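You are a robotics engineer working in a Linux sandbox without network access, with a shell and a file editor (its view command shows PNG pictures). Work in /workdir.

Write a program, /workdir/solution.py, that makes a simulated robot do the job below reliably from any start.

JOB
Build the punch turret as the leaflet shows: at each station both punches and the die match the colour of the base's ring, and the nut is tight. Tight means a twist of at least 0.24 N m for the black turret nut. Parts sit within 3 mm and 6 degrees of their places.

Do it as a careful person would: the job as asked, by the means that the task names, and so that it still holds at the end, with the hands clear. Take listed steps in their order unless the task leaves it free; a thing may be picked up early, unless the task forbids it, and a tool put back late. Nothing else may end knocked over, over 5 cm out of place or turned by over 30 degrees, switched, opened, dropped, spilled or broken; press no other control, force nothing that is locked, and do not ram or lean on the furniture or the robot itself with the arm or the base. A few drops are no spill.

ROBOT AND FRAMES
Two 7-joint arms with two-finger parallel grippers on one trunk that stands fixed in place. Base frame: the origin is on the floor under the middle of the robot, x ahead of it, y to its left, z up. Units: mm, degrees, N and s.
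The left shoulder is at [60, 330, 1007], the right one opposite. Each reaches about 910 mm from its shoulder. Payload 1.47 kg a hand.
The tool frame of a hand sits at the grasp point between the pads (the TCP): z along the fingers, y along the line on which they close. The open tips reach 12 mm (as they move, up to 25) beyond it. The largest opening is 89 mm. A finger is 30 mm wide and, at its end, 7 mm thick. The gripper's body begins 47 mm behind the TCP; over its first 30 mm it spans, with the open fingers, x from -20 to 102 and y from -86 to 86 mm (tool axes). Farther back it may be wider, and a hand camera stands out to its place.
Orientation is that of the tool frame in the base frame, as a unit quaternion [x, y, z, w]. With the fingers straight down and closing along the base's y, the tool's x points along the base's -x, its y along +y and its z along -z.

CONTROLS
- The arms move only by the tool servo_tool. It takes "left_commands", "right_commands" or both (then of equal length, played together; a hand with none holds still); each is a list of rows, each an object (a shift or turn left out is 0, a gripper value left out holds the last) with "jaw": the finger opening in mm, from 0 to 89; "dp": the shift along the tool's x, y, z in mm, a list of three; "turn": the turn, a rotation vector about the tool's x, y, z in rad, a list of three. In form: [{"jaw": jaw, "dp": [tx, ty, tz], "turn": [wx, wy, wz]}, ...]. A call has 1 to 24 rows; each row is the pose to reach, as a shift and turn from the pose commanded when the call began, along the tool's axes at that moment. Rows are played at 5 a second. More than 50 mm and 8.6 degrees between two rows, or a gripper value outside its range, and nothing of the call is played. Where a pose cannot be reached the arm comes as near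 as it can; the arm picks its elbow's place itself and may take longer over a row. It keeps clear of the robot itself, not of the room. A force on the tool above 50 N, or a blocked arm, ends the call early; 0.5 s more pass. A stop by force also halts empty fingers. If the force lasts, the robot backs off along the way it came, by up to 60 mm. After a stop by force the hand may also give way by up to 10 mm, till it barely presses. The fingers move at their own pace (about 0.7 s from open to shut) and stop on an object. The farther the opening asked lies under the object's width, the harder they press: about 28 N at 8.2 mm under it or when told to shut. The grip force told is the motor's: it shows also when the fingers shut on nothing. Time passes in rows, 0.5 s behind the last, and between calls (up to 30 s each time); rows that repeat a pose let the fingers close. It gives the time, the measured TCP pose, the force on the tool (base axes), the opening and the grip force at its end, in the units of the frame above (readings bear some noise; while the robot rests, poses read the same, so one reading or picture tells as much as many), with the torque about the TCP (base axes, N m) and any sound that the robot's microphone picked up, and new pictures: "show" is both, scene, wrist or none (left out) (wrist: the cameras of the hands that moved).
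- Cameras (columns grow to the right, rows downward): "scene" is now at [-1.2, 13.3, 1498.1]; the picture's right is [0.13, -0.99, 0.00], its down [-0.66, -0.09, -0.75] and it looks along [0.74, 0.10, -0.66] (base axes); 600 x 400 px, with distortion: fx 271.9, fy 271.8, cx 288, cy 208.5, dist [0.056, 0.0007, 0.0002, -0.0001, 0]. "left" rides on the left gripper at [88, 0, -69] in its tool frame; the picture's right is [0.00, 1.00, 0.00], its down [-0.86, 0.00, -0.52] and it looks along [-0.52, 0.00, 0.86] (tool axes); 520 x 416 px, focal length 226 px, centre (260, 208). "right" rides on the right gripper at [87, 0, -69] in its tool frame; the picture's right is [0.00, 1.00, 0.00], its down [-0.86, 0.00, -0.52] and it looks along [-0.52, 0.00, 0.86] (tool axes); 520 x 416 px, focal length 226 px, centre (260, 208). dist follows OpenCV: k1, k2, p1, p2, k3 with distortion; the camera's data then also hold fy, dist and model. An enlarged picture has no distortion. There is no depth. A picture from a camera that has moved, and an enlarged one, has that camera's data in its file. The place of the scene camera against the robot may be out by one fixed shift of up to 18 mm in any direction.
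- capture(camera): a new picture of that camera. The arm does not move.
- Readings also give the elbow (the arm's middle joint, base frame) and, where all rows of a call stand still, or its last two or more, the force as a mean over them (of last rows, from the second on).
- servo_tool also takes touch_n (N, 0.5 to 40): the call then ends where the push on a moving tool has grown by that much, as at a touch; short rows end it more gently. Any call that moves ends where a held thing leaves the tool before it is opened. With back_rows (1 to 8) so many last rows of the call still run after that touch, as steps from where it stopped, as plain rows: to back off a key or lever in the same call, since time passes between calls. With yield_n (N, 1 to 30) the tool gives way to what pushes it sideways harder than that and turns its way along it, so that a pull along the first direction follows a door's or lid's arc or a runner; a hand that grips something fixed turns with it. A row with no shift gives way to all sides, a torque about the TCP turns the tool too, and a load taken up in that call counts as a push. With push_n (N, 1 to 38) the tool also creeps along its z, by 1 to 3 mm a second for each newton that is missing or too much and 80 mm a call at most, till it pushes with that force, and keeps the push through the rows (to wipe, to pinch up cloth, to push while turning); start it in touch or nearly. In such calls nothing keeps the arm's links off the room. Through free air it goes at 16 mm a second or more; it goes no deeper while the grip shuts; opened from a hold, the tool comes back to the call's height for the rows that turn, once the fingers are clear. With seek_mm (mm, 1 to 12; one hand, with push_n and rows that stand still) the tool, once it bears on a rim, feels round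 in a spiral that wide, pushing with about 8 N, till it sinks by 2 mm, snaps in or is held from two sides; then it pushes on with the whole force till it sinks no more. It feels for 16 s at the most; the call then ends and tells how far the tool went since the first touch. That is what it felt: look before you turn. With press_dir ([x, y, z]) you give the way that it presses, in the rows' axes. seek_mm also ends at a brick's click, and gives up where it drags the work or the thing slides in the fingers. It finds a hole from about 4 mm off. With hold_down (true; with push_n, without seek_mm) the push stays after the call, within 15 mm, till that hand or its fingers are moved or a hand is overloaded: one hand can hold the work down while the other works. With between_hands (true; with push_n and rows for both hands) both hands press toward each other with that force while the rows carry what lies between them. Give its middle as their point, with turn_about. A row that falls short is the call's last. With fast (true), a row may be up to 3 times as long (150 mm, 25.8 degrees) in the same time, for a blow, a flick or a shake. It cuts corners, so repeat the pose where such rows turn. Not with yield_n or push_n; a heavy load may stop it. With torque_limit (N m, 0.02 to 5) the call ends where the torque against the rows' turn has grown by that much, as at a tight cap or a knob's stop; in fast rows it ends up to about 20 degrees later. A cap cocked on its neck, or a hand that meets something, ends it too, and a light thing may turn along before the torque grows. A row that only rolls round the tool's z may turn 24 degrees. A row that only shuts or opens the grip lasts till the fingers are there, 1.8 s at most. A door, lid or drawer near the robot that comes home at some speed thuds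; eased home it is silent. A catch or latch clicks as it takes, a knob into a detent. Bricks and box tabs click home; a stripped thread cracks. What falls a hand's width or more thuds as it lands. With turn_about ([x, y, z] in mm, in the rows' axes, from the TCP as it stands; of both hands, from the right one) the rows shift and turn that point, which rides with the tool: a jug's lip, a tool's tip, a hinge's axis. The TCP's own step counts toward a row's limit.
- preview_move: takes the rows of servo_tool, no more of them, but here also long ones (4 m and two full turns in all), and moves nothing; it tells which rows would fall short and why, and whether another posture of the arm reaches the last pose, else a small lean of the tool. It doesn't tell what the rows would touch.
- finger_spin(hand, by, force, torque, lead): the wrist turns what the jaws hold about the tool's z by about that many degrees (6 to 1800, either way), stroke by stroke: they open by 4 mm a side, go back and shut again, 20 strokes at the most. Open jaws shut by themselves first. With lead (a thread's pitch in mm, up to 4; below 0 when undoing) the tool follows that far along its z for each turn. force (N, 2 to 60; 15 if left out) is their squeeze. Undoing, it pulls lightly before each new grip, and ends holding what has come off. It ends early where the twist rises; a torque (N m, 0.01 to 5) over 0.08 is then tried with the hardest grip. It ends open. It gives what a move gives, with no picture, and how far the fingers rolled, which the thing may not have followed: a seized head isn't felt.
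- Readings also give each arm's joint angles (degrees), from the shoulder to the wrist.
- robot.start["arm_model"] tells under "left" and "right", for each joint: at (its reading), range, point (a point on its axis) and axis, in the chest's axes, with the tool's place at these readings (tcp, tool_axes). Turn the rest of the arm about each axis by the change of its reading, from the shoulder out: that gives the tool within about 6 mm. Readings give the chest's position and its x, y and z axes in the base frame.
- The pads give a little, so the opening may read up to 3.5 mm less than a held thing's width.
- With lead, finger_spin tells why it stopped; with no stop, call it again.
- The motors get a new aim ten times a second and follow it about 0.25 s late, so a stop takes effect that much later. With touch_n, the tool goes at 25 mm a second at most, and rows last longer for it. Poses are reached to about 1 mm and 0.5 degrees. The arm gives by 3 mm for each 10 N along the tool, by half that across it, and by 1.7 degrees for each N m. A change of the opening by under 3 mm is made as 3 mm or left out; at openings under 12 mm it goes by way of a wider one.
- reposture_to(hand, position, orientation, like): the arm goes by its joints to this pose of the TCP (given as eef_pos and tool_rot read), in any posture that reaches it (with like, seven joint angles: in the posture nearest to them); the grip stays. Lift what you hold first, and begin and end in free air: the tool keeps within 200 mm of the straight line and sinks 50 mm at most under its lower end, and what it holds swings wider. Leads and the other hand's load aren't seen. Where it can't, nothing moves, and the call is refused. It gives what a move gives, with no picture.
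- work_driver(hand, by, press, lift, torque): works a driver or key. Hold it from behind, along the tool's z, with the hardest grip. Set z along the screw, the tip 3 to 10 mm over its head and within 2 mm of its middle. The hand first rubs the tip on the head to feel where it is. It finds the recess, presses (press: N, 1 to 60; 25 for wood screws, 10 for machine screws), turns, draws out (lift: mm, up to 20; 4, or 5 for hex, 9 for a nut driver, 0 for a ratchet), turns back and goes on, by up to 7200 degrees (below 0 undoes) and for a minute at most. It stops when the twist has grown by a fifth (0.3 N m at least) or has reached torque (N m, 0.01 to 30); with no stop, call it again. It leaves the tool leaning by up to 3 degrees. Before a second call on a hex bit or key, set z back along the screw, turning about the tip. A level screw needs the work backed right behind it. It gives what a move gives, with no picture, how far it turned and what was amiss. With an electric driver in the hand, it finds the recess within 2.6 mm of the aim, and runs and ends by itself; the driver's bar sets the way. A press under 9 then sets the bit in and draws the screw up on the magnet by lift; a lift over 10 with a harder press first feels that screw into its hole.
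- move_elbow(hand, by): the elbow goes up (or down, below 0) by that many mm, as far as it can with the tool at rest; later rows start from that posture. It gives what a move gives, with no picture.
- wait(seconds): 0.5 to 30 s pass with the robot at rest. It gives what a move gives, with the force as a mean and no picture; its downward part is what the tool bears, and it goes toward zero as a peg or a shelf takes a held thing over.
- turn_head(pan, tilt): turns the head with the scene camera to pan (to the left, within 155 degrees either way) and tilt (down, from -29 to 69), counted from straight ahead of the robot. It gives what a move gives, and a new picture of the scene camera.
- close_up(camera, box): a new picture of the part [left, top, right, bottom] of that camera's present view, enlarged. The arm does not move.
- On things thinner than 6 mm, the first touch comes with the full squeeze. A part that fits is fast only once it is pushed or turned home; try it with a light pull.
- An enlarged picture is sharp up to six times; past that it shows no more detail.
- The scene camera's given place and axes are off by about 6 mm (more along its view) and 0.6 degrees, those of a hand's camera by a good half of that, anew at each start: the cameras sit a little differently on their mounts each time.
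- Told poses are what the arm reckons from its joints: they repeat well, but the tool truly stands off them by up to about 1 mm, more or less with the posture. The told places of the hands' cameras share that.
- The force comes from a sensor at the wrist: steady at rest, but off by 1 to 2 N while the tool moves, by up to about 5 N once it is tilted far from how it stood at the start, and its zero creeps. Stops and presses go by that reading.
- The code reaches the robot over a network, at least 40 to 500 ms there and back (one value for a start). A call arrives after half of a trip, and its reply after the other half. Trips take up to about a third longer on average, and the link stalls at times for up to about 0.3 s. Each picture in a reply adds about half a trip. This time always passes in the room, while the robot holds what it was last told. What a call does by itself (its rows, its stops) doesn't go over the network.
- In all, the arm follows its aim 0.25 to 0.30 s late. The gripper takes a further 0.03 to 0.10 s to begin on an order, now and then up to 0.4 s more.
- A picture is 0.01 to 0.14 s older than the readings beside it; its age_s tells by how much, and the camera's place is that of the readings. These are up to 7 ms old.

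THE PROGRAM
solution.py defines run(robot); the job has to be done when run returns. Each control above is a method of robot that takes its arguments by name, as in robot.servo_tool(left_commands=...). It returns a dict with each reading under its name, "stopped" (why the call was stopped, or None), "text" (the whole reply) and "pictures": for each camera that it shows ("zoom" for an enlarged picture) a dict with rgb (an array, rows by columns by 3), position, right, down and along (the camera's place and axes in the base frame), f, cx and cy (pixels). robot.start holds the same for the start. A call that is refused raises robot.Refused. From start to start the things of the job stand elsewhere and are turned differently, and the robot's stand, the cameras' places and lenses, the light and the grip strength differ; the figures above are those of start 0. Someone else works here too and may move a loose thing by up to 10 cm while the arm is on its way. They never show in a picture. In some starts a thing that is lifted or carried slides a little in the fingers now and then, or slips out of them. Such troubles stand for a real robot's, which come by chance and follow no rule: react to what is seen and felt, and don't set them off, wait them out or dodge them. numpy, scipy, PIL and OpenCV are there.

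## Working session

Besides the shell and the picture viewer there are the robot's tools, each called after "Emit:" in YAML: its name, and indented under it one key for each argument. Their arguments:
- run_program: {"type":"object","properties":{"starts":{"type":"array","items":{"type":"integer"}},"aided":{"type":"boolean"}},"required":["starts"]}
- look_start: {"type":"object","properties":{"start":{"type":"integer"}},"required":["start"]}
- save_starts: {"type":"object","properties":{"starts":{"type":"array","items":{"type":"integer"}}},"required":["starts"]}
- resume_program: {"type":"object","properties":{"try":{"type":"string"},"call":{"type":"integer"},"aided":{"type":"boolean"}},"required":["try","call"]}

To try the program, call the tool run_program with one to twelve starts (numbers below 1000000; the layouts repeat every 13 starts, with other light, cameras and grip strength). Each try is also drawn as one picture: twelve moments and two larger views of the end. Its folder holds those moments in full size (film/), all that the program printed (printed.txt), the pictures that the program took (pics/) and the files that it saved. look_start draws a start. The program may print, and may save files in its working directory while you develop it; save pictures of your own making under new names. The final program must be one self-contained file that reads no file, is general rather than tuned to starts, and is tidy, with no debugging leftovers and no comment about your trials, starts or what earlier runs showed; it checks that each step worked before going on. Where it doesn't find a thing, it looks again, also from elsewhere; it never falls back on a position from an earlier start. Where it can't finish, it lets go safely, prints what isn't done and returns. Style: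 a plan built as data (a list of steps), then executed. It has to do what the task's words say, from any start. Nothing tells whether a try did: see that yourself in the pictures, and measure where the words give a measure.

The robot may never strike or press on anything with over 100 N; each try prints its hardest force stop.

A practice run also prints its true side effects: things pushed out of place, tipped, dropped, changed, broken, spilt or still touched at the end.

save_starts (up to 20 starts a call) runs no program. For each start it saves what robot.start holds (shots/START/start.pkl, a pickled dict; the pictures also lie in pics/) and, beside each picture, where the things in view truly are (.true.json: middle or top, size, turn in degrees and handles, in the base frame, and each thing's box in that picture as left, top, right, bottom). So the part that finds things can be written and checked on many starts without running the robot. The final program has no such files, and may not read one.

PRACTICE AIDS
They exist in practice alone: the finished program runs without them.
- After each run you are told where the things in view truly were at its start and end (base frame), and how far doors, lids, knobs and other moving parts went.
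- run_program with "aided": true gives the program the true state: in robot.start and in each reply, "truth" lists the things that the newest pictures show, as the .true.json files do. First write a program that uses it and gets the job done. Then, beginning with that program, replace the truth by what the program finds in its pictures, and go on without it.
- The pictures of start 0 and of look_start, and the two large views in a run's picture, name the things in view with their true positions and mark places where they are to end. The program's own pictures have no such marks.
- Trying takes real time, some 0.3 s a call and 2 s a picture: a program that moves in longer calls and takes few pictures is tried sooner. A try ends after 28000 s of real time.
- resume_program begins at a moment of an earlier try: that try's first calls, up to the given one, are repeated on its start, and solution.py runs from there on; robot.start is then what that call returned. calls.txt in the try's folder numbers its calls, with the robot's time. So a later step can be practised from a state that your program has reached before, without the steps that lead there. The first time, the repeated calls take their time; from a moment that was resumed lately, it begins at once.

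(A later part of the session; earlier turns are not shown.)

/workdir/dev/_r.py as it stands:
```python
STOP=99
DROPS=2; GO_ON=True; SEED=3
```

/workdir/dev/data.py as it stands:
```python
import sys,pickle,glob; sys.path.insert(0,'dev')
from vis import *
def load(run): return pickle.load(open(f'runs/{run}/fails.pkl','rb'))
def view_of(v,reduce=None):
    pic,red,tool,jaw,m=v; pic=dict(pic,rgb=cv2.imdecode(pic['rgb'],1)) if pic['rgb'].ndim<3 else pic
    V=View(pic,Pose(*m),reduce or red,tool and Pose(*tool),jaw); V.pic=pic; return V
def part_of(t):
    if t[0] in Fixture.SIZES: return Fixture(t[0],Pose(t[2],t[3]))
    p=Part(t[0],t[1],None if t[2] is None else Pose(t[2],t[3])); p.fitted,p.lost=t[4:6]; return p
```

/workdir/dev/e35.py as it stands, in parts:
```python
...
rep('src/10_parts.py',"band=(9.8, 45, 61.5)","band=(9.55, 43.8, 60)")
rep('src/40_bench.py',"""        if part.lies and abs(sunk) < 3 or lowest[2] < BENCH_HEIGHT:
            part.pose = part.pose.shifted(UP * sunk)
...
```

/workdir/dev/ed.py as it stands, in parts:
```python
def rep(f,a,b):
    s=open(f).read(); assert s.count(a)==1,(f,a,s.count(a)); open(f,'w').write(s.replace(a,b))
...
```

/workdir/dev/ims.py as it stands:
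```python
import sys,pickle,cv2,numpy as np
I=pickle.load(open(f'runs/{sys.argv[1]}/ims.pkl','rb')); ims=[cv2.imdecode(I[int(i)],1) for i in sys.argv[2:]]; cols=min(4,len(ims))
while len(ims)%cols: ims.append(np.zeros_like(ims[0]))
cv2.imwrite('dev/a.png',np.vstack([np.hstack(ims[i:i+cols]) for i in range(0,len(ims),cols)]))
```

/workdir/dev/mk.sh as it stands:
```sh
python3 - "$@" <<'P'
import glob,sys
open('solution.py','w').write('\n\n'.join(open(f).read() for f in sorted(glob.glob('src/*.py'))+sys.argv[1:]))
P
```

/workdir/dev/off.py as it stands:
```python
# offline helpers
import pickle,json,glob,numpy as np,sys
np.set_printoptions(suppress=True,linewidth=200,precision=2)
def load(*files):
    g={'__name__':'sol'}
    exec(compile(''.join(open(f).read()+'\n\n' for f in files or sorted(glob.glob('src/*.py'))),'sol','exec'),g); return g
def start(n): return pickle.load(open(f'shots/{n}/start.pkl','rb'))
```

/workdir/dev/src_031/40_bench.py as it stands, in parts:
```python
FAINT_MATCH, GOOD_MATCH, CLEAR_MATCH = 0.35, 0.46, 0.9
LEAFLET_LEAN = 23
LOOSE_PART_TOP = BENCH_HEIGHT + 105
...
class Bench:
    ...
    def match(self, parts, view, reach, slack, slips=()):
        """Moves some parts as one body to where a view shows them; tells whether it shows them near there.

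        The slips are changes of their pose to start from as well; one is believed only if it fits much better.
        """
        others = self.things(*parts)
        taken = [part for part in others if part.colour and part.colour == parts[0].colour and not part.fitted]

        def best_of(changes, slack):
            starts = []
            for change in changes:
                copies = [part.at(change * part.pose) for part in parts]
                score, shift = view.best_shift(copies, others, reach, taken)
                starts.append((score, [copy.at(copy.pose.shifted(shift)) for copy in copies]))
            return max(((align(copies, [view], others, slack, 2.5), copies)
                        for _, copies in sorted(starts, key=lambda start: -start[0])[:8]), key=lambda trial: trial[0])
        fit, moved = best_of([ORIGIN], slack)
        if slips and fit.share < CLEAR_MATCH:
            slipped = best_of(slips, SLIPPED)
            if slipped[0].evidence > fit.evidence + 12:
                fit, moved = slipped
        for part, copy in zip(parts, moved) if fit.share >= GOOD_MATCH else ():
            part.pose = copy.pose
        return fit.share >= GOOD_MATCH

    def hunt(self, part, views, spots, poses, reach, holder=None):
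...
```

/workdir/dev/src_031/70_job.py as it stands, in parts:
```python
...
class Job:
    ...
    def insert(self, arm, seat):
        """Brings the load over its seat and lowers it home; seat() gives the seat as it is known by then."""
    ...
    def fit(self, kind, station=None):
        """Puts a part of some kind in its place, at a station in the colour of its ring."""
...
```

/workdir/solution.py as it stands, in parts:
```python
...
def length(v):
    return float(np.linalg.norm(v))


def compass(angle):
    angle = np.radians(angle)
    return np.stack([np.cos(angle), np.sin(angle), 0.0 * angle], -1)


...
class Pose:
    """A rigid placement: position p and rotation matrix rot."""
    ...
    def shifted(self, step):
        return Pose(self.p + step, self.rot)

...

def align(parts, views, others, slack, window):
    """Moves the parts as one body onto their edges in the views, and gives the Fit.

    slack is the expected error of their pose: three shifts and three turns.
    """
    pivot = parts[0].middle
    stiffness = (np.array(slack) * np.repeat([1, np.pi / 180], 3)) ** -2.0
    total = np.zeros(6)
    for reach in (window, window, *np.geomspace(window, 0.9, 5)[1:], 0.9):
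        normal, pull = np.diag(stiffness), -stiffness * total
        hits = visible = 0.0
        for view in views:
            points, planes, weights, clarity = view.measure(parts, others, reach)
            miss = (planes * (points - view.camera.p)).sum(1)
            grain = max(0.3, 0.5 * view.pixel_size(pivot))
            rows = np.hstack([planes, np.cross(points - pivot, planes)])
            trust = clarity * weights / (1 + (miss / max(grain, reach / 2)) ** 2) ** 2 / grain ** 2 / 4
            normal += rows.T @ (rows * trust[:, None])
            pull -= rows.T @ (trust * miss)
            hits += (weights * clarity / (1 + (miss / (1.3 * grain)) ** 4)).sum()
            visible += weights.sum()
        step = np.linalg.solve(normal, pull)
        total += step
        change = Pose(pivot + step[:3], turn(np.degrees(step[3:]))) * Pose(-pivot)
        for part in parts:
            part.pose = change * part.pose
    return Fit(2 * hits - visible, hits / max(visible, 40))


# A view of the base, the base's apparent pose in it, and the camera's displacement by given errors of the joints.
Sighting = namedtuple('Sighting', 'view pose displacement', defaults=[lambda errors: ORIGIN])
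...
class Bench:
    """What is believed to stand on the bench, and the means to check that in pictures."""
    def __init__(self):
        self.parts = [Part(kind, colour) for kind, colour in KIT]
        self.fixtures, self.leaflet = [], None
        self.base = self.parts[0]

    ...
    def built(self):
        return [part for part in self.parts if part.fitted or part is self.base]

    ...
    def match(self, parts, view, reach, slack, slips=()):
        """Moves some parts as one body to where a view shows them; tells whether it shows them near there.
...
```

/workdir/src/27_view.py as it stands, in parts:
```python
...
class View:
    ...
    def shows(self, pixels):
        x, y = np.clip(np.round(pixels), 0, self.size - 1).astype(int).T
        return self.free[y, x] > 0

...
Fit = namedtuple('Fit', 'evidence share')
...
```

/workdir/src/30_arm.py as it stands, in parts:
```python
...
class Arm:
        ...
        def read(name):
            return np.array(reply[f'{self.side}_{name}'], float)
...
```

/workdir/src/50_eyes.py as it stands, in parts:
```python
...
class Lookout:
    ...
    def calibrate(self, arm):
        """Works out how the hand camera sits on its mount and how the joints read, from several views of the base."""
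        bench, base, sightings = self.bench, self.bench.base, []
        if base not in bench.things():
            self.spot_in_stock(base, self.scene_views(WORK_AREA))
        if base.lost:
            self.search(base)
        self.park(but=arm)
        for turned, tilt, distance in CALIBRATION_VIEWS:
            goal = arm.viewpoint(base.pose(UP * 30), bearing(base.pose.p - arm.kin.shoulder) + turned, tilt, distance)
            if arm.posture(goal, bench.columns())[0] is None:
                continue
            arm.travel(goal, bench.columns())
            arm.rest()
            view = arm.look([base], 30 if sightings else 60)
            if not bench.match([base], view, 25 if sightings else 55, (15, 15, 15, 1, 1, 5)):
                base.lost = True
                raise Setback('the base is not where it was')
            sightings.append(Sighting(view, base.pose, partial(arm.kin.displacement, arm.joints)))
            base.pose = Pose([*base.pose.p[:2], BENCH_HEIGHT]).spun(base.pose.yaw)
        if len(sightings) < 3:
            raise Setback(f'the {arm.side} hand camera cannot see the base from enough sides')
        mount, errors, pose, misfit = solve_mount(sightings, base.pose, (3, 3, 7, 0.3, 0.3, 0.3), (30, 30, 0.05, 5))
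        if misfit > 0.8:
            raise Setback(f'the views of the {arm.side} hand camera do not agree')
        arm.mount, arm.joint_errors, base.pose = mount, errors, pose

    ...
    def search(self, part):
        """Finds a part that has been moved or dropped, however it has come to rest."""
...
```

```bash
cd /workdir && grep -n -B6 -A14 "no hand can get" runs/031_start42/log.txt | cut -c1-200; echo; grep -n -B14 -A16 "does not sit right" runs/031_start44/log.txt | cut -c1-170; echo;  grep -n -B2 -A6 "not where it was" runs/031_start41/log.txt | cut -c1-170
```

```text
65-  [40] hunt #199 red lower punch [(0.72, 80, [484, -233, 907], 91), (0.45, -8, [503, -97, 945], 30)] [([569, -211, 943], 0), ([484, -232, 909], 93)]
66-  [41] hunt #202 red lower punch [(0.8, 118, [485, -233, 908], 93), (0.8, 117, [484, -233, 908], 92)] [([569, -211, 943], 0), ([484, -232, 909], 93)]
67-  [42] hunt #206 red lower punch [(0.81, 119, [484, -232, 909], 93), (0.81, 117, [484, -232, 909], 92)] [([569, -211, 943], 0), ([484, -232, 909], 93)]
68-  confirm True [ 484. -232.  909.] lean92 dir-177 err[ 0.1 -0.4  0.2] tilt93
69-  relay 0 None
70-  shove None
71:SETBACK #206 t273 no hand can get at the red lower punch
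72-  [43] #215 red lower punch 0.80/102  d [-1.3  0.8  0.3] lean0.2  err[ 1.1 -0.8  0.3] tilt0
73-  [44] #218 red lower punch 0.74/55  d [ 0.3 -0.3 -1.3] lean0.3  err[ 1.5 -1.1 -1. ] tilt0
74-  grip right w18.8 h10 c2.6 [ 13   0   4 156  12 -36  -5]
75-  [45] #223 red lower punch 0.66/36  d [-0.4 -0.7  1. ] lean0.4  err[ 0.9 -0.7 -0.1] tilt0
76-  [46] #228 red lower punch 0.65/32  d [ 0.1 -0.3  1. ] lean0.1  err[ 1.  -0.6  1.2] tilt0
77-  [47] #228 base 0.96/503  d [ 1.3 -0.2  0.2] lean0.1 yaw-3.2 err[ 1.4 -0.3  0.2] tilt0 dyaw-0.2
78-  [48] #232 red lower punch 0.69/41  d [-0.2 -0.  -0.6] lean0.1  err[ 1.1 -0.1  0.2] tilt0
79-  [49] #232 base 0.96/412  d [-0.1 -0.1 -0. ] lean0.1 yaw-3.2 err[ 1.3 -0.4  0.1] tilt0 dyaw-0.2
80-  [50] #240 red lower punch 0.70/35  d [-0.   0.1  0.2] lean0.0  err[ 0.5 -1.   0.3] tilt0
81-  seated True over 0.1 drop 0.0 h41
82-  [51] #245 base 0.96/536  d [-0.2  0.1  0.1] lean0.1 yaw-3.2 err[ 1.2 -0.4  0.2] tilt0 dyaw-0.2
83-  [52] #245 red lower punch 0.81/99  d [ 0.1 -0.2 -0. ] lean0.2  err[ 0.3 -0.8  0.2] tilt0
84-== 8 fit the lower punch at the far left #245 t323 real444
85-  [53] hunt #252 red lower punch [(0.66, 63, [484, -233, 908], 90), (0.65, 15, [581, 47, 936], 61)] [([541, 66, 949], 0), ([484, -232, 909], 93)]

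282-  [197] hunt #793 red upper punch [(0.76, 96, [626, -146, 948], 84), (0.76, 96, [626, -146, 949], 85)] [([627, -146, 949], 85), ([619, 127, 1045], 0)]
283-  confirm True [ 625. -146.  949.] lean84 dir9 err[-1.8  0.1 -0.1] tilt85
284-  [198] #798 red upper punch 0.86/158  d [ 0.3 -0.6  1.6] lean85.0  err[-1.4 -0.6  1.1] tilt85
285-  [199] #801 red upper punch 0.87/157  d [-0.1  0.  -0.1] lean85.2  err[-1.5 -0.6  0.8] tilt85
286-  grip right w19.0 h152 c36.7 [11 42  3 54  9 96  4]
287-  [200] #807 red upper punch 0.76/86  d [-0.6 -0.6  0. ] lean85.3  err[-1.7 -0.6  0.5] tilt85
288-  [201] #812 red upper punch 0.71/71  d [ 0.1  0.3 -0.1] lean0.2  err[-2.5 -0.   1.2] tilt0
289-  [202] #812 guide 0.86/209  d [-2.3 -0.9  1.4] lean0.2 yaw-3.9 err[-2.2  0.2  0.7] tilt0 dyaw0.1
290-  [203] #816 red upper punch 0.73/77  d [-0.1 -0.1  0.1] lean0.1  err[-2.2  0.1  0.6] tilt0
291-  [204] #816 guide 0.84/157  d [-0.2 -0.3  0. ] lean0.3 yaw-3.7 err[-2.4 -0.1  0.8] tilt0 dyaw0.3
292-  [205] #820 red upper punch 0.79/85  d [-0.7  0.7 -0.2] lean0.8  err[-2.2  0.3  1. ] tilt1
293-  seated True over 42.0 drop 41.3 h-34
294-  [206] #825 guide 0.90/295  d [-0.2 -0.3  0.1] lean0.4 yaw-3.8 err[-2.6 -0.3  0.9] tilt0 dyaw0.2
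295-  [207] #825 red upper punch 0.84/67  d [ 1.9 -1.2  2.6] lean0.4  err[ 1.7 -1.4 -1.3] tilt3
296:SETBACK #825 t1342 the red upper punch does not sit right
297-  [208] hunt #835 red upper punch [] [([547, 65, 1050], 3), ([619, 127, 1045], 0)]
298-  [209] hunt #846 red upper punch [(0.72, 49, [558, 66, 1045], 1), (0.7, 46, [555, 65, 1047], 1)] [([547, 65, 1050], 3), ([619, 127, 1045], 0)]
299-  [210] hunt #850 red upper punch [(0.82, 62, [552, 65, 1047], 0), (0.38, -8, [529, 75, 1045], 154)] [([547, 65, 1050], 3), ([619, 127, 1045], 0)]
300-  [211] hunt #854 red upper punch [(0.82, 63, [551, 65, 1048], 1), (0.5, 0, [561, 46, 1036], 12)] [([547, 65, 1050], 3), ([619, 127, 1045], 0)]
301-  confirm True [ 548.   66. 1050.] lean0 dir0 err[0.9 1.2 0.2] tilt3
302-  [212] #860 red upper punch 0.87/76  d [-0.3 -1.4 -1. ] lean0.3  err[ 0.9 -0.2 -0.8] tilt3
303-  [213] #863 red upper punch 0.88/79  d [-0.3  0.1 -0.1] lean0.5  err[ 0.8 -0.2 -0.9] tilt3
304-  grip right w24.5 h40 c4.4 [ 45  -3  -3 127  21  -5 -20]
305-  [214] #867 red upper punch 0.67/41  d [ 0.5 -1.4  0.4] lean0.6  err[-0.2 -0.8 -0.3] tilt2
306-  [215] #871 red upper punch 0.78/71  d [-0.3 -0.1  0.4] lean0.5  err[-1.1 -1.  -0.6] tilt1
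307-  [216] #871 guide 0.80/263  d [-0.2  0.1 -1.5] lean0.3 yaw-3.7 err[-2.8 -0.3 -0.6] tilt0 dyaw0.3
308-  [217] #875 red upper punch 0.69/47  d [-0.1  0.2 -0.1] lean0.0  err[-0.7 -0.4  0.2] tilt1
309-  [218] #875 guide 0.84/196  d [ 0.3  0.4 -0.1] lean0.3 yaw-3.8 err[-2.5  0.1 -0.7] tilt0 dyaw0.2
310-  [219] #883 red upper punch 0.88/71  d [ 0.1 -0.1 -0.8] lean0.3  err[-0.9 -0.5 -0.4] tilt1
311-  seated True over 1.0 drop 0.9 h42
312-  [220] #888 guide 0.84/296  d [-0.1 -0.3 -0.1] lean0.2 yaw-3.8 err[-2.6 -0.2 -0.9] tilt0 dyaw0.2

149-  [100] #463 red die 0.99/162  d [-0.2 -1.  -0.7] lean0.0  err[-0.9 -1.8 -0.7] tilt0
150-  [101] #466 red die 0.07/-125 NO d [ 9.9 -3.6  0. ] lean0.0  err[-21.  -10.3  -0.6] tilt0
151:SETBACK #466 t667 the red die is not where it was
152-  [102] hunt #477 red die [(0.99, 161, [551, -259, 907], 0), (0.98, 161, [556, -255, 909], 39)] [([518, -202, 909], 0), ([552, -258, 909], 0)]
153-  [103] hunt #480 red die [(0.99, 165, [550, -259, 908], 0), (0.99, 164, [554, -258, 908], 26)] [([518, -202, 909], 0), ([552, -258, 909], 0)]
154-  [104] hunt #485 red die [(0.98, 195, [550, -259, 909], 0), (0.77, 106, [558, -250, 913], 66)] [([518, -202, 909], 0), ([552, -258, 909], 0)]
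155-  confirm True [ 550. -259.  910.] lean0 dir0 err[-2.3 -1.   0.6] tilt0
156-  [105] #492 red die 0.99/162  d [ 1.  -0.1 -1.5] lean0.1  err[-1.4 -1.  -0.9] tilt0
157-  [106] #495 red die 0.99/165  d [-0.1 -0.1 -0.4] lean0.1  err[-1.5 -1.1 -1.3] tilt0
```

```bash
cd /workdir && sed -i 's/if misfit > 0.8:/if misfit > 0.5:/' src/50_eyes.py && sed -n 84,112p runs/031_start42/log.txt | cut -c1-200; grep -h "share\|weak\|NO " runs/031_start{39,41,42,44,46,49}/log.txt | grep -v "weak stock" | cut -c1-150; grep -h "servo_tool" runs/031_start{39,41,42,44,46,49}/log.txt | grep -v "touch\|seek" | cut -c1-200 | head -20
```

```text
== 8 fit the lower punch at the far left #245 t323 real444
  [53] hunt #252 red lower punch [(0.66, 63, [484, -233, 908], 90), (0.65, 15, [581, 47, 936], 61)] [([541, 66, 949], 0), ([484, -232, 909], 93)]
  [54] hunt #255 red lower punch [(0.79, 114, [484, -233, 909], 91), (0.79, 110, [484, -233, 909], 90)] [([541, 66, 949], 0), ([484, -232, 909], 93)]
  [55] hunt #259 red lower punch [(0.83, 130, [484, -232, 909], 92), (0.83, 129, [484, -232, 909], 92)] [([541, 66, 949], 0), ([484, -232, 909], 93)]
  confirm True [ 484. -233.  909.] lean92 dir-177 err[-0.1 -0.6  0.3] tilt93
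  relay 0 None
  shove ('right', np.float64(16.3), array([ 561., -235.,  937.]), array([-0.11,  0.63, -0.77]), array([-36.,  -6.,  -0.]))
  [56] hunt #271 red lower punch [(0.69, 75, [472, -233, 906], 91), (0.68, 70, [472, -233, 906], 91)] [([541, 66, 949], 0), ([472, -234, 909], 93)]
  [57] hunt #274 red lower punch [(0.8, 114, [472, -234, 908], 92), (0.8, 114, [472, -234, 908], 90)] [([541, 66, 949], 0), ([472, -234, 909], 93)]
  [58] hunt #278 red lower punch [(0.8, 124, [473, -234, 908], 94), (0.8, 124, [473, -234, 907], 94)] [([541, 66, 949], 0), ([472, -234, 909], 93)]
  confirm True [ 472. -234.  909.] lean92 dir-177 err[-0.1 -0.1  0.4] tilt93
  [59] #284 red lower punch 0.77/107  d [-0.8  1.5 -0.2] lean92.5  err[-0.9  1.2 -0.4] tilt93
  [60] #287 red lower punch 0.76/83  d [-0.5 -0.2  0.1] lean92.6  err[-1.4  1.  -0.3] tilt93
  grip left w18.8 h3 c21.2 [  24   59   73   85 -103   92  -72]
  [61] #293 red lower punch 0.00/0 NO d [-97.4  -5.7   0.7] lean92.6  err[-99.   -5.2   0.4] tilt93
  [62] #302 red lower punch 0.74/32  d [-0.8  0.1 -1.5] lean0.6  err[-1.6  0.4 -0. ] tilt1
  [63] #302 base 0.98/682  d [-1.4  0.4 -0.2] lean0.1 yaw-2.9 err[-0.2  0.1  0. ] tilt0 dyaw0.1
  [64] #306 red lower punch 0.76/36  d [ 0.1 -0.2  0.1] lean0.4  err[-0.8  0.4 -0.3] tilt0
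  [65] #306 base 0.94/422  d [-0.1 -0.3  0.1] lean0.1 yaw-2.9 err[-0.3 -0.2  0.1] tilt0 dyaw0.1
   #312 servo_tool [613.5 149.1 971.3] F [-0.6, 1.9, 1.1] w 18.8 stopped in row 7 (left hand): the force on the tool changed by as much 
  [66] #314 red lower punch 0.71/23  d [ 0.1  0.1 -0.3] lean0.4  err[-1.2  0.5 -0.3] tilt0
  seated True over -0.4 drop 0.0 h-98
  [67] #319 base 0.98/622  d [ 0.3 -0.1 -0. ] lean0.1 yaw-2.9 err[-0.1 -0.2  0.1] tilt0 dyaw0.1
  [68] #319 red lower punch 0.80/84  d [ 0.4 -0.2  0.5] lean0.1  err[-0.9  0.3  0.6] tilt0
== 9 fit the die table #319 t449 real635
  [69] #323 die table 0.66/103  d [ 2.2 -0.  -0.1] lean0.2 yaw-5.0 err[-0.9  0.2  0.4] tilt0 dyaw0.0
  [70] #326 die table 0.72/116  d [ 0.6 -0.4 -0.3] lean0.4 yaw-5.5 err[-0.6 -0.2  0. ] tilt0 dyaw-0.5
  grip left w35.1 h-25 c6.1 [ -5 -12   0 144  73  22 -94]
  [71] #332 die table 0.72/101  d [-0.3 -0.2 -0.5] lean0.6 yaw-5.8 err[-0.7 -0.4 -0.9] tilt0 dyaw-0.8
  [1] #17 base 0.39/-176 NO d [-31.8  -5.4  -4.3] lean0.3 yaw-1.2 err[ 0.6 66.8 -4.3] tilt0 dyaw-0.2
  [68] #328 red lower punch 0.44/-11 NO d [-1.6 -1.8  0.9] lean0.4  err[ 0.2 -1.6  0.8] tilt2
  [81] #369 base 0.00/0 NO d [0. 0. 0.] lean0.0 yaw-4.0 err[-0.2  0.3 -0. ] tilt0 dyaw0.0
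  [84] #384 base 0.00/0 NO d [0. 0. 0.] lean0.0 yaw-4.0 err[-0.2  0.3 -0. ] tilt0 dyaw0.0
  [142] #610 die table 0.00/0 NO d [0. 0. 0.] lean0.1 yaw-4.0 err[ 1.1  0.4 -0.4] tilt0 dyaw0.0
  [145] #626 die table 0.00/0 NO d [0. 0. 0.] lean0.1 yaw-4.0 err[ 1.1  0.4 -0.4] tilt0 dyaw0.0
  [70] #333 base 0.00/0 NO d [0. 0. 0.] lean0.1 yaw-2.0 err[0.3 1.2 0.1] tilt0 dyaw0.0
  [72] #348 base 0.00/0 NO d [0. 0. 0.] lean0.1 yaw-2.0 err[0.3 1.2 0.1] tilt0 dyaw0.0
  [101] #466 red die 0.07/-125 NO d [ 9.9 -3.6  0. ] lean0.0  err[-21.  -10.3  -0.6] tilt0
  [141] #625 die table 0.00/0 NO d [0. 0. 0.] lean0.4 yaw-2.0 err[0.4 1.1 0.1] tilt0 dyaw0.0
  [143] #635 die table 0.00/0 NO d [0. 0. 0.] lean0.4 yaw-2.0 err[0.4 1.1 0.1] tilt0 dyaw0.0
  [61] #293 red lower punch 0.00/0 NO d [-97.4  -5.7   0.7] lean92.6  err[-99.   -5.2   0.4] tilt93
  [75] #342 base 0.00/0 NO d [0. 0. 0.] lean0.1 yaw-2.9 err[0.1 0.2 0. ] tilt0 dyaw0.1
  [77] #352 base 0.00/0 NO d [0. 0. 0.] lean0.1 yaw-2.9 err[0.1 0.2 0. ] tilt0 dyaw0.1
  [135] #567 die table 0.00/0 NO d [0. 0. 0.] lean0.1 yaw-2.8 err[0.1 0.5 0.4] tilt0 dyaw0.2
  [138] #580 die table 0.00/0 NO d [0. 0. 0.] lean0.1 yaw-2.8 err[0.1 0.5 0.4] tilt0 dyaw0.2
  [64] #269 base 0.00/0 NO d [0. 0. 0.] lean0.2 yaw-4.0 err[ 1.1  0.8 -0.1] tilt0 dyaw0.0
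  [67] #285 base 0.00/0 NO d [0. 0. 0.] lean0.2 yaw-4.0 err[ 1.1  0.8 -0.1] tilt0 dyaw0.0
  [125] #510 die table 0.00/0 NO d [0. 0. 0.] lean0.2 yaw-4.2 err[1.1 0.9 0.3] tilt0 dyaw-0.2
  [127] #520 die table 0.00/0 NO d [0. 0. 0.] lean0.2 yaw-4.2 err[1.1 0.9 0.3] tilt0 dyaw-0.2
  [72] #327 base 0.00/0 NO d [0. 0. 0.] lean0.0 yaw-2.1 err[-0.5  0.4 -0.1] tilt0 dyaw-0.1
  [74] #339 base 0.00/0 NO d [0. 0. 0.] lean0.0 yaw-2.1 err[-0.5  0.4 -0.1] tilt0 dyaw-0.1
  [132] #564 die table 0.00/0 NO d [0. 0. 0.] lean0.2 yaw-2.2 err[ 0.2  0.5 -1. ] tilt0 dyaw-0.2
  [134] #577 die table 0.00/0 NO d [0. 0. 0.] lean0.2 yaw-2.2 err[ 0.2  0.5 -1. ] tilt0 dyaw-0.2
  [63] #276 base 0.00/0 NO d [0. 0. 0.] lean0.1 yaw-2.4 err[-1.1 -0.3  0. ] tilt0 dyaw-0.4
  [66] #291 base 0.00/0 NO d [0. 0. 0.] lean0.1 yaw-2.4 err[-1.1 -0.3  0. ] tilt0 dyaw-0.4
  [124] #505 die table 0.00/0 NO d [0. 0. 0.] lean0.1 yaw-2.4 err[-1.  -0.4  0.1] tilt0 dyaw-0.4
  [127] #520 die table 0.00/0 NO d [0. 0. 0.] lean0.1 yaw-2.4 err[-1.  -0.4  0.1] tilt0 dyaw-0.4
   #234 servo_tool [532.3 135.5 964.4] F [-0.1, 0.2, 0.6] w 18.9 stopped in row 7 (left hand): the force on the tool changed by as much 
   #272 servo_tool [529.   53.5 978.9] F [0.0, 0.0, -2.3] w 18.9 stopped in row 5 (right hand): the force on the tool changed by as muc 
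   #326 servo_tool [615.7 135.2 965.4] F [-0.3, -0.2, 1.4] w 18.9 stopped in row 6 (left hand): the force on the tool changed by as much 
   #339 servo_tool [616.1 136.4 964.3] F [0.4, 0.0, 1.1] w 18.9 stopped in row 6 (left hand): the force on the tool changed by as much 
   #615 servo_tool [ 568.4   94.6 1113. ] F [-1.9, 0.4, -6.1] w 34.7 stopped in row 14 (left hand): the force on the tool changed by as muc 
   #683 servo_tool [ 568.    94.9 1135.1] F [0.2, 0.5, 0.7] w 33.1 stopped in row 3 (left hand): the force on the tool changed by as much 
   #339 servo_tool [ 571.2  105.3 1111. ] F [-1.6, -2.4, -8.9] w 36.0 stopped in row 16 (left hand): the force on the tool changed by as muc 
   #340 servo_tool [ 570.9  105.  1043.4] F [-1.3, -3.6, -8.7] w 36.0 stopped in row 19 (left hand): the force on the tool changed by as muc 
   #341 servo_tool [ 569.9  104.4 1025.1] F [0.0, -1.3, 1.3] w 36.0  
   #160 servo_tool [532.6 139.3 965.3] F [-0.8, 2.0, 1.4] w 18.8 stopped in row 6 (left hand): the force on the tool changed by as much 
   #312 servo_tool [613.5 149.1 971.3] F [-0.6, 1.9, 1.1] w 18.8 stopped in row 7 (left hand): the force on the tool changed by as much 
   #159 servo_tool [543.6 141.9 966.4] F [-0.5, 0.0, -0.4] w 18.7 stopped in row 7 (left hand): the force on the tool changed by as much 
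   #237 servo_tool [625.9 139.3 965.2] F [0.1, -0.4, 0.1] w 18.7 stopped in row 6 (left hand): the force on the tool changed by as much 
   #298 servo_tool [621.2 148.7 964.7] F [0.2, -1.0, 0.2] w 18.7 stopped in row 6 (left hand): the force on the tool changed by as much 
   #448 servo_tool [ 536.2   64.2 1026.8] F [-0.3, 0.1, -0.3] w 30.1 stopped in row 4 (right hand): the force on the tool changed by as muc 
   #449 servo_tool [ 537.    64.1 1026.8] F [-0.4, 0.6, -0.2] w 30.1 stopped in row 2 (right hand): the force on the tool changed by as muc 
   #450 servo_tool [ 536.    62.6 1020.6] F [2.0, -0.6, 7.1] w 30.1  
   #529 servo_tool [ 574.2  106.2 1060.3] F [0.3, -1.1, -0.1] w 36.0 stopped in row 24 (left hand): the force on the tool changed by as muc 
   #570 servo_tool [ 573.7  107.2 1112.1] F [-1.7, -0.2, -6.9] w 36.0 stopped in row 14 (left hand): the force on the tool changed by as muc 
   #169 servo_tool [538.6 143.6 964.3] F [0.3, 0.5, 0.1] w 18.8 stopped in row 7 (left hand): the force on the tool changed by as much 
```

```bash
cd /workdir && python3 - <<'E'
import glob,re,collections,numpy as np
W=collections.defaultdict(list); M=collections.defaultdict(list)
for f in sorted(glob.glob('runs/0[23]*/log.txt')):
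    r=f.split('/')[1]
    if r<'029': continue
    L=open(f).read()
    for k,s in re.findall(r'weak stock (.*?) (Fit.*|\[\])',L): W[k].append((round(float(re.search(r'share=np.float64\((.*?)\)',s)[1]),2) if 'Fit' in s else 0,r[1:3]+r[8:]))
    for no,k,s in re.findall(r'\[(\d+)\] #\d+ (.*?) (\d\.\d\d)/',L):
        if float(s)>0.01: M[k].append((float(s),r[1:3]+r[8:]+':'+no))
for k in W: print(k,len(W[k]),sorted(W[k])[:6])
for k in M: print(k,len(M[k]),np.percentile([s for s,_ in M[k]],[1,5,50]).round(2),sorted(M[k])[:7])
E
```

```text
die table 23 [(0.46, '30t34'), (0.46, '31t39'), (0.47, '30t26'), (0.47, '31t45'), (0.48, '31t44'), (0.49, '29t14')]
guide 11 [(0.53, '30t28'), (0.55, '29t18'), (0.55, '30t26'), (0.56, '29t25'), (0.57, '29t15'), (0.58, '29t24')]
spacer 20 [(0.47, '30t26'), (0.47, '30t34'), (0.49, '31t45'), (0.5, '29t25'), (0.51, '30t28'), (0.51, '31t44')]
nut 16 [(0.48, '30t26'), (0.51, '30t27'), (0.51, '30t28'), (0.51, '30t34'), (0.52, '29t14'), (0.52, '29t25')]
red lower punch 16 [(0.56, '29t14'), (0.56, '30t26'), (0.56, '30t34'), (0.56, '31t45'), (0.57, '30t26'), (0.57, '31t39')]
green lower punch 21 [(0.51, '30t26'), (0.52, '30t26'), (0.53, '29t14'), (0.53, '30t34'), (0.54, '30t27'), (0.54, '30t34')]
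base 4 [(0.51, '29t22'), (0.55, '29t19'), (0.56, '29t19'), (0.59, '31t44')]
base 722 [0.57 0.92 0.98] [(0.22, '29t19:1'), (0.37, '31t48:20'), (0.38, '31t48:24'), (0.38, '31t48:28'), (0.39, '31t39:1'), (0.39, '31t48:12'), (0.39, '31t48:16')]
green lower punch 334 [0.61 0.65 0.73] [(0.5, '31t45:37'), (0.6, '31t41:24'), (0.61, '31t39:39'), (0.61, '31t44:25'), (0.62, '29t15:23'), (0.62, '29t18:19'), (0.63, '29t22:29')]
red lower punch 373 [0.43 0.54 0.71] [(0.26, '30t27:54'), (0.34, '30t27:55'), (0.39, '30t27:79'), (0.41, '30t27:83'), (0.44, '31t39:68'), (0.46, '30t27:49'), (0.48, '30t27:53')]
die table 532 [0.52 0.56 0.71] [(0.5, '29t14:78'), (0.51, '29t20:100'), (0.52, '29t18:100'), (0.52, '29t19:109'), (0.52, '29t24:95'), (0.52, '30t28:80'), (0.52, '31t49:72')]
green die 330 [0.95 0.97 0.99] [(0.04, '29t18:76'), (0.05, '29t20:82'), (0.95, '29t20:101'), (0.95, '29t20:103'), (0.95, '29t20:99'), (0.95, '31t42:92'), (0.96, '29t18:101')]
red die 330 [0.93 0.98 0.99] [(0.07, '31t41:101'), (0.92, '29t14:105'), (0.93, '29t14:107'), (0.93, '31t49:93'), (0.94, '29t14:103'), (0.94, '31t42:104'), (0.96, '30t36:115')]
spacer 169 [0.82 0.84 0.96] [(0.79, '31t39:128'), (0.81, '30t38:311'), (0.82, '31t46:118'), (0.83, '29t15:115'), (0.83, '29t15:124'), (0.84, '30t27:151'), (0.84, '31t39:133')]
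guide 626 [0.61 0.65 0.75] [(0.04, '30t27:225'), (0.47, '31t39:171'), (0.6, '31t42:162'), (0.6, '31t42:163'), (0.6, '31t49:173'), (0.61, '31t46:165'), (0.61, '31t49:160')]
nut 185 [0.57 0.64 0.79] [(0.56, '29t22:151'), (0.57, '29t19:166'), (0.57, '29t25:157'), (0.59, '30t26:147'), (0.59, '30t27:180'), (0.6, '29t24:159'), (0.6, '30t34:155')]
red upper punch 357 [0.68 0.73 0.89] [(0.44, '29t18:241'), (0.58, '29t18:250'), (0.61, '29t18:248'), (0.67, '31t44:214'), (0.68, '29t18:240'), (0.68, '30t26:228'), (0.68, '30t27:252')]
green upper punch 372 [0.32 0.71 0.88] [(0.26, '30t26:190'), (0.26, '30t26:192'), (0.29, '30t26:189'), (0.32, '30t29:177'), (0.32, '30t29:178'), (0.46, '30t26:199'), (0.49, '30t26:187')]
```

```bash
cd /workdir && awk '/== 9 /{f=1} /== 11 /{f=0} f' runs/031_start49/log.txt | grep "die table" | cut -c1-110; python3 dev/ims.py 031_start49 60 62 63 72 && cp dev/a.png dev/b.png && python3 dev/ims.py 029_start14 78 && python3 - <<'E'
import cv2,numpy as np
a=cv2.imread('dev/b.png'); b=cv2.imread('dev/a.png'); cv2.imwrite('dev/a.png',np.hstack([a,b]))
E
```

```text
== 9 fit the die table #254 t389 real478
  [57] #259 die table 0.66/102  d [ 0.1 -0.1 -0.3] lean0.1 yaw-10.5 err[-1.5  0.3  0.1] tilt0 dyaw-0.5
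  [58] #262 die table 0.73/118  d [ 0.2 -0.1  0. ] lean0.2 yaw-10.5 err[-1.3  0.1  0.1] tilt0 dyaw-0.5
  [59] #266 die table 0.71/93  d [-0.1  0.3  0. ] lean0.6 yaw-11.3 err[-1.4  0.1 -0.3] tilt0 dyaw-0.3
  [60] #271 die table 0.62/53 alt5(vs37)  d [ 0.2 -1.  -1.5] lean0.3 yaw-3.4 err[-1.5  0.2 -2. ] tilt1 dyaw0.6
  [62] #276 die table 0.67/74  d [0.3 0.8 0.7] lean0.5 yaw-3.4 err[-1.2  0.4 -1. ] tilt1 dyaw0.6
  [64] #282 die table 0.71/57  d [-0.1  0.3  0.4] lean0.7 yaw-3.2 err[-1.6  0.2 -0.7] tilt0 dyaw-0.2
  [65] #286 die table 0.73/62  d [-0.1 -0.2  0.1] lean0.7 yaw-2.7 err[-1.7  0.2 -0.8] tilt0 dyaw0.3
  [67] #291 die table 0.64/71  d [-0.4  0.3 -1.2] lean0.3 yaw-2.8 err[-1.4 -0.  -0.7] tilt0 dyaw-0.8
  [72] #311 die table 0.52/11  d [ 1.6  0.8 -0.4] lean0.0 yaw-2.5 err[0.5 0.5 0.1] tilt0 dyaw-0.5
  [74] #315 die table 0.61/52  d [-0.2  0.2 -0.9] lean0.0 yaw-2.7 err[ 0.3  0.7 -0.7] tilt0 dyaw-0.7
  [76] #326 die table 0.55/27  d [ 0.2 -0.1  0.4] lean0.1 yaw-2.6 err[ 0.5  0.5 -0.3] tilt0 dyaw-0.6
```

View /workdir/dev/a.png

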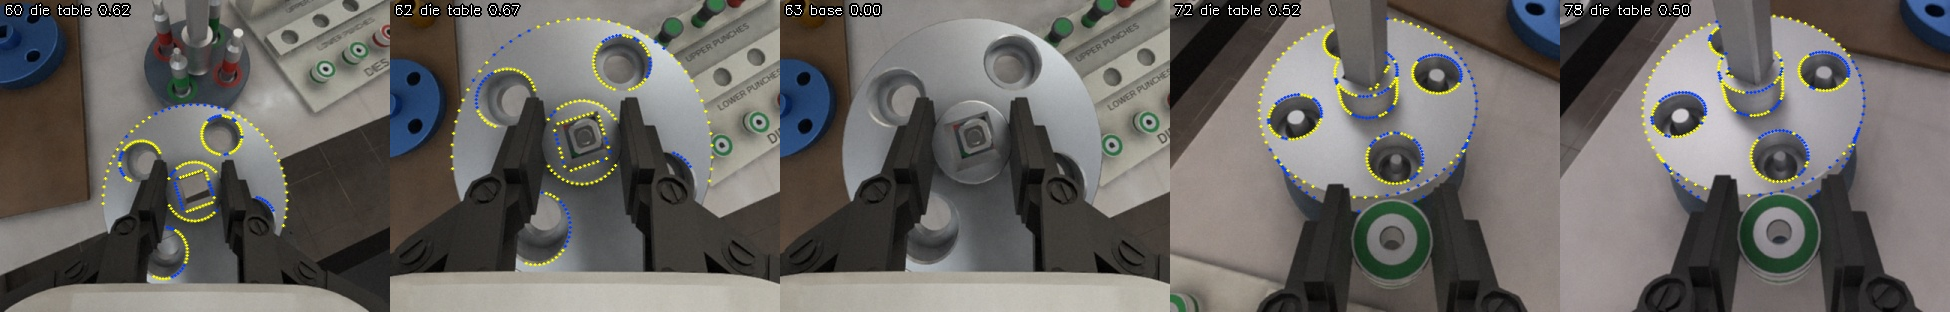

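```bash
cd /workdir && cat > dev/c26.py <<'E'
from data import *
import os,solution as SOL
kind=sys.argv[1]; rng=np.random.default_rng(0)
src=open('solution.py').read(); code=src[src.index('def align('):src.index('# A view of the base')]
def with_grain(g):
    exec(code.replace('(1.3 * grain)',f'max({g},1.3 * grain)'),SOL.__dict__)
def bench_of(e):
    B=Bench(); B.parts=[part_of(p) for p in e['parts']]; B.base=B.parts[0]; B.fixtures=[part_of(p) for p in e['fixtures']]
    for i,o in zip(e['idx'],e['extra'][0]): B.parts[i].pose=Pose(o[2],o[3])
    return B,[B.parts[i] for i in e['idx']]
EV=[]
for f in sorted(glob.glob('runs/0[23]*/fails.pkl')):
    r=f.split('/')[1]
    if r<'029' or r.endswith('45'): continue
    E=[e for e in load(r) if e['tag']=='match' and e['own'][0][0]==kind and e['extra'][2] and None not in e['idx']]
    EV+=[(r,e) for e in sorted(E,key=lambda e:e['extra'][3][1])[:2]]+[(r,E[rng.integers(len(E))])]*bool(E) if E else []
SOL.GOOD_MATCH=0; last=[]
for g in map(float,sys.argv[2:]):
    with_grain(g); al=SOL.align
    def spy(*a): f=al(*a); last.append(f); return f
    SOL.align=spy; T=[]; F=[]; rng=np.random.default_rng(1)
    for r,e in EV:
        v=view_of(e['views'][0]); reach,slack=e['extra'][1]
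        B,P=bench_of(e); B.match(P,v,reach,slack); T.append(last[-1].share); good=P[0].pose.p
        for i in range(5):
            B,P=bench_of(e); d=compass(rng.uniform(0,360))*rng.uniform(22,90)
            for p in (B.built() if P[0].fitted else P): p.pose=p.pose.shifted(d)
            B.match(P,v,reach,slack)
            if length(P[0].pose.p-good)>5: F.append(last[-1].share)
    print(kind,g,'true',np.percentile(T,[0,5,50]).round(2),'false',np.percentile(F,[50,95,99,100]).round(2),len(T),len(F),flush=True)
E
sh dev/mk.sh; head -12 dev/vis.py; (python3 dev/c26.py 'die table' 0.3 0.6 0.8 1.0 > /tmp/a.txt 2>&1 & python3 dev/c26.py 'red' > /dev/null 2>&1; python3 dev/c26.py 'lower punch' 0.3 0.6 0.8 > /tmp/b.txt 2>&1; wait); cat /tmp/a.txt /tmp/b.txt
```

```text
import sys; sys.path.insert(0,'dev')
from off import *
import cv2
G=load(); globals().update(G)
NAMES={'turret base':'base','silver die table':'die table','blue punch guide':'guide','brass turret spacer':'spacer'}
def conv(T):
    out=[]
    for t in T or []:
        n=t['name']; k,c=(NAMES[n],None) if n in NAMES else ('nut',None) if 'nut' in n else (n.split(' ',1)[1],n.split()[0])
        if k in('base','die table','guide','spacer','nut','die','lower punch','upper punch'):
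            p=Part(k,c,None); p.pose=Pose(np.array(t['centre'])-UP*p.height/2,turn(UP*(t['yaw']+90))); p.t=t; out.append(p)
    return out
Traceback (most recent call last):
  File "/workdir/dev/c26.py", line 24, in <module>
    B,P=bench_of(e); B.match(P,v,reach,slack); T.append(last[-1].share); good=P[0].pose.p
                                                        ~~~~^^^^
IndexError: list index out of range
Traceback (most recent call last):
  File "/workdir/dev/c26.py", line 24, in <module>
    B,P=bench_of(e); B.match(P,v,reach,slack); T.append(last[-1].share); good=P[0].pose.p
                                                        ~~~~^^^^
IndexError: list index out of range
```

```bash
cd /workdir && sed -i 's/^import os,solution as SOL/import os\nclass N: pass\nSOL=N(); SOL.__dict__=G/' dev/c26.py && (python3 dev/c26.py 'die table' 0.3 0.6 0.8 1.0 > /tmp/a.txt 2>&1 & python3 dev/c26.py 'lower punch' 0.3 0.6 0.8 > /tmp/b.txt 2>&1; wait); cat /tmp/a.txt /tmp/b.txt
```

```text
die table 0.3 true [0.5  0.52 0.56] false [0.08 0.17 0.24 0.69] 66 325
die table 0.6 true [0.65 0.66 0.71] false [0.1  0.21 0.29 0.71] 66 325
die table 0.8 true [0.73 0.74 0.8 ] false [0.12 0.23 0.34 0.72] 66 325
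die table 1.0 true [0.79 0.8  0.86] false [0.14 0.25 0.37 0.72] 66 325
lower punch 0.3 true [0.46 0.51 0.61] false [0.03 0.2  0.25 0.28] 66 328
lower punch 0.6 true [0.5  0.54 0.66] false [0.04 0.25 0.29 0.34] 66 328
lower punch 0.8 true [0.52 0.55 0.67] false [0.05 0.27 0.32 0.41] 66 328
```

```bash
cd /workdir && python3 - <<'E'
import glob,re,collections,numpy as np
R=collections.defaultdict(list)
for f in sorted(glob.glob('runs/0[23]*/log.txt')):
    r=f.split('/')[1]
    if r<'028': continue
    M=collections.defaultdict(list)
    for no,k,s,lean in re.findall(r'\[(\d+)\] #\d+ (.*?) (\d\.\d\d)/.*lean(\S+)',open(f).read()):
        if float(s)>0.3 and float(lean)<2: M[k].append(float(s))
    for k in M: R[k].append((round(float(np.percentile(M[k],15)),2),r[1:3]+r[8:]))
for k in R: print(k,sorted(R[k])[:6],np.median([a for a,_ in R[k]]))
E
grep -B7 -A3 "0.44/-11" runs/031_start39/log.txt | cut -c1-130; python3 dev/ims.py 031_start39 64 66 68 69
```

```text
base [(0.38, '31t48'), (0.87, '31t45'), (0.95, '28t9'), (0.95, '29t25'), (0.95, '30t30'), (0.96, '28t10')] 0.96
green lower punch [(0.65, '29t25'), (0.65, '30t36'), (0.66, '28t8'), (0.66, '29t20'), (0.66, '30t26'), (0.66, '31t41')] 0.68
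red lower punch [(0.53, '30t27'), (0.57, '31t41'), (0.58, '29t20'), (0.59, '28t10'), (0.6, '30t30'), (0.61, '31t39')] 0.64
die table [(0.59, '28t8'), (0.59, '28t9'), (0.59, '29t20'), (0.59, '31t44'), (0.6, '28t11'), (0.6, '29t15')] 0.62
green die [(0.95, '29t20'), (0.96, '31t42'), (0.97, '28t8'), (0.97, '29t18'), (0.98, '28t10'), (0.98, '29t14')] 0.99
red die [(0.96, '29t14'), (0.98, '28t8'), (0.98, '29t15'), (0.98, '29t18'), (0.98, '29t20'), (0.98, '29t24')] 0.99
spacer [(0.81, '28t9'), (0.83, '31t39'), (0.84, '29t15'), (0.84, '31t44'), (0.85, '31t46'), (0.86, '29t18')] 0.92
guide [(0.66, '31t39'), (0.66, '31t42'), (0.67, '28t8'), (0.67, '30t28'), (0.67, '30t36'), (0.67, '31t49')] 0.69
nut [(0.67, '30t30'), (0.69, '29t18'), (0.71, '30t27'), (0.71, '30t28'), (0.72, '29t20'), (0.72, '30t26')] 0.745
red upper punch [(0.74, '29t18'), (0.74, '31t44'), (0.77, '30t36'), (0.78, '30t29'), (0.79, '30t26'), (0.79, '30t27')] 0.82
green upper punch [(0.72, '30t30'), (0.75, '30t27'), (0.75, '30t29'), (0.76, '29t14'), (0.76, '30t26'), (0.76, '30t36')] 0.8
  [62] #309 red lower punch 0.69/44 alt6(vs29)  d [ 3.5  7.3 -5.5] lean6.4  err[ 0.9 -0.3  0.9] tilt7
  [63] #309 base 0.94/387  d [ 0.3  0.1 -0.3] lean0.1 yaw-4.0 err[ 0.5 -0.1 -0.7] tilt0 dyaw-0.0
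  [64] #316 red lower punch 0.70/30 alt1(vs15)  d [-3.4 -6.2  6.7] lean6.3  err[ 0.4 -2.4  7.2] tilt1
  [65] #316 base 0.96/419  d [-0.3 -0.   0.2] lean0.1 yaw-4.1 err[ 0.3 -0.1 -0.6] tilt0 dyaw-0.1
  [66] #323 red lower punch 0.67/41 alt2(vs25)  d [ 3.9  7.  -6.9] lean6.6  err[ 1.1 -0.2 -0.2] tilt7
  [67] #323 base 0.95/403  d [ 0.3  0.1 -0. ] lean0.1 yaw-4.1 err[ 0.6  0.1 -0.6] tilt0 dyaw-0.1
   #326 servo_tool [615.7 135.2 965.4] F [-0.3, -0.2, 1.4] w 18.9 stopped in row 6 (left hand): the force on the tool changed by a
  [68] #328 red lower punch 0.44/-11 NO d [-1.6 -1.8  0.9] lean0.4  err[ 0.2 -1.6  0.8] tilt2
  seated 0 over 0.4 drop 0.0 h-119
  [69] #331 red lower punch 0.65/36 alt1(vs-30)  d [0.4 0.9 1.8] lean1.8  err[1.1 0.4 0.7] tilt3
  [70] #334 red lower punch 0.66/39  d [ 0.2  0.5 -1. ] lean0.8  err[ 0.9 -0.5 -0. ] tilt1
```

View /workdir/dev/a.png

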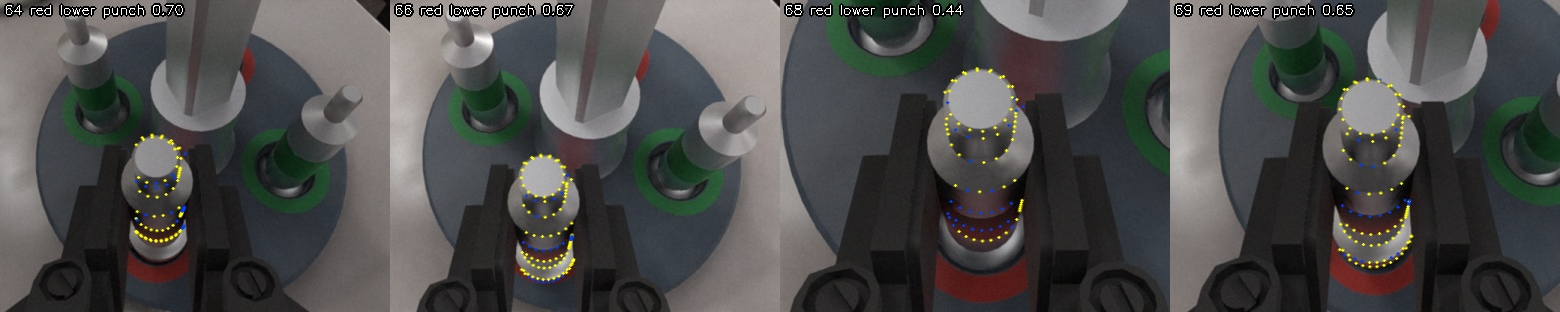

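```bash
cd /workdir && python3 - <<'E'
import sys; sys.path.insert(0,'dev')
from ed import *
rep('src/40_bench.py','''FAINT_MATCH, GOOD_MATCH, CLEAR_MATCH = 0.35, 0.46, 0.9
''','''# Shares of a part's edges that a view shows.  The base's rings are plain to see, and two of them also fit
# in the wrong place; the die table's bare, chamfered edges are faint.
FAINT_MATCH, GOOD_MATCH, CLEAR_MATCH = 0.35, 0.46, 0.9
GOOD_MATCH_OF = {'base': 0.65, 'die table': 0.38}

''')
rep('src/40_bench.py','''        for part, copy in zip(parts, moved) if fit.share >= GOOD_MATCH else ():
            part.pose = copy.pose
        return fit.share >= GOOD_MATCH
''','''        shown = fit.share >= GOOD_MATCH_OF.get(parts[0].kind, GOOD_MATCH)
        for part, copy in zip(parts, moved) if shown else ():
            part.pose = copy.pose
        return shown
''')
E
grep -h "\] #[0-9]* base 0.[3-8]" runs/0{28,29,30,31}*/log.txt | cut -c1-110 | grep -v "NO d" | head -20; sh dev/mk.sh; awk 'length>120' src/*.py; python3 dev/sim.py q 2 | tail -3
```

```text
  [61] #247 base 0.88/461  d [ 0.1 -0.4  0. ] lean0.0 yaw-3.7 err[-0.3  0.5  0.2] tilt0 dyaw0.3
  [12] #56 base 0.75/370  d [-12.2   8.8  -0.9] lean0.2 yaw-5.9 err[-11.5   9.4  -0.8] tilt0 dyaw0.1
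  [67] #275 base 0.86/410  d [0.2 1.  0.3] lean0.1 yaw-4.4 err[ 1.2  1.2 -0.4] tilt0 dyaw0.6
  [67] #287 base 0.88/460  d [-0.1  0.2 -0.3] lean0.1 yaw-4.6 err[ 0.5  0.1 -0.3] tilt0 dyaw-0.6
  [12] #53 base 0.64/195  d [20.8 -9.3 -4.6] lean0.5 yaw-8.9 err[19.4 -9.2 -4.6] tilt0 dyaw0.1
  [69] #267 base 0.86/419  d [ 0.   0.1 -0.1] lean0.1 yaw-3.8 err[-0.2 -0.1 -0. ] tilt0 dyaw0.2
  [77] #350 base 0.86/427  d [-0.2 -0.4  0.1] lean0.2 yaw-2.7 err[-0.5  0.3  0.1] tilt0 dyaw0.3
  [75] #321 base 0.89/491  d [0.7 0.8 0.3] lean0.1 yaw-2.0 err[0.8 0.8 0.2] tilt0 dyaw0.0
  [60] #248 base 0.87/460  d [ 0.1  0.3 -0.1] lean0.0 yaw-5.2 err[0.4 0.9 0.1] tilt0 dyaw-0.2
  [68] #277 base 0.85/399  d [ 0.3  0.1 -0.3] lean0.0 yaw-5.2 err[ 0.7  1.  -0.2] tilt0 dyaw-0.2
  [61] #250 base 0.89/471  d [-0.1 -0.2  0.2] lean0.2 yaw-3.7 err[ 0.2 -0.7 -0.1] tilt0 dyaw-0.7
  [67] #301 base 0.89/443  d [-1.2 -0.9 -0.5] lean0.2 yaw-3.5 err[-0.9 -0.6 -0.4] tilt0 dyaw0.5
  [62] #262 base 0.86/439  d [-0.6  0.4  0.1] lean0.1 yaw-2.8 err[-0.9  1.1  0.1] tilt0 dyaw0.2
  [263] #1107 base 0.86/461  d [-0.2 -2.  -0.1] lean0.1 yaw-3.1 err[-0.6 -1.8 -0.1] tilt0 dyaw-0.1
  [79] #364 base 0.87/448  d [-0.4  0.2  0.6] lean0.0 yaw-4.0 err[-0.2  0.3 -0. ] tilt0 dyaw0.0
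  [73] #337 base 0.85/429  d [ 0.2  0.4 -0.1] lean0.1 yaw-2.9 err[0.1 0.2 0. ] tilt0 dyaw0.1
  [17] #96 base 0.56/67  d [0.6 2.4 0.5] lean0.3 yaw-25.1 err[1.6 2.8 0.5] tilt0 dyaw-2.1
  [18] #99 base 0.61/74  d [ 0.1  0.8 -0.3] lean0.5 yaw-25.1 err[1.3 3.5 0.2] tilt0 dyaw-2.1
  [19] #116 base 0.60/146  d [1.2 8.2 2. ] lean0.2 yaw-6.9 err[1.2 6.  2. ] tilt0 dyaw-1.9
  [43] #208 base 0.87/372  d [-0.  -0.   0.1] lean0.2 yaw-5.1 err[0.5 1.6 0.2] tilt0 dyaw-2.1
start 2 [585. 110. 890.] 3.0000000000000004
lower punch at the far right  ['r t-60 h12 c11.3', 'h102 d0']  9 [175, 216, 184, 152, 119] 2s
```

```bash
cd /workdir && cp -r src dev/src_032 && printf 'STOP=99\nDROPS=1; GO_ON=True; SEED=4\n' > dev/_r.py && sh dev/mk.sh dev/spy.py dev/_r.py && python3 -c "import solution"
```

```text
(no output)
```

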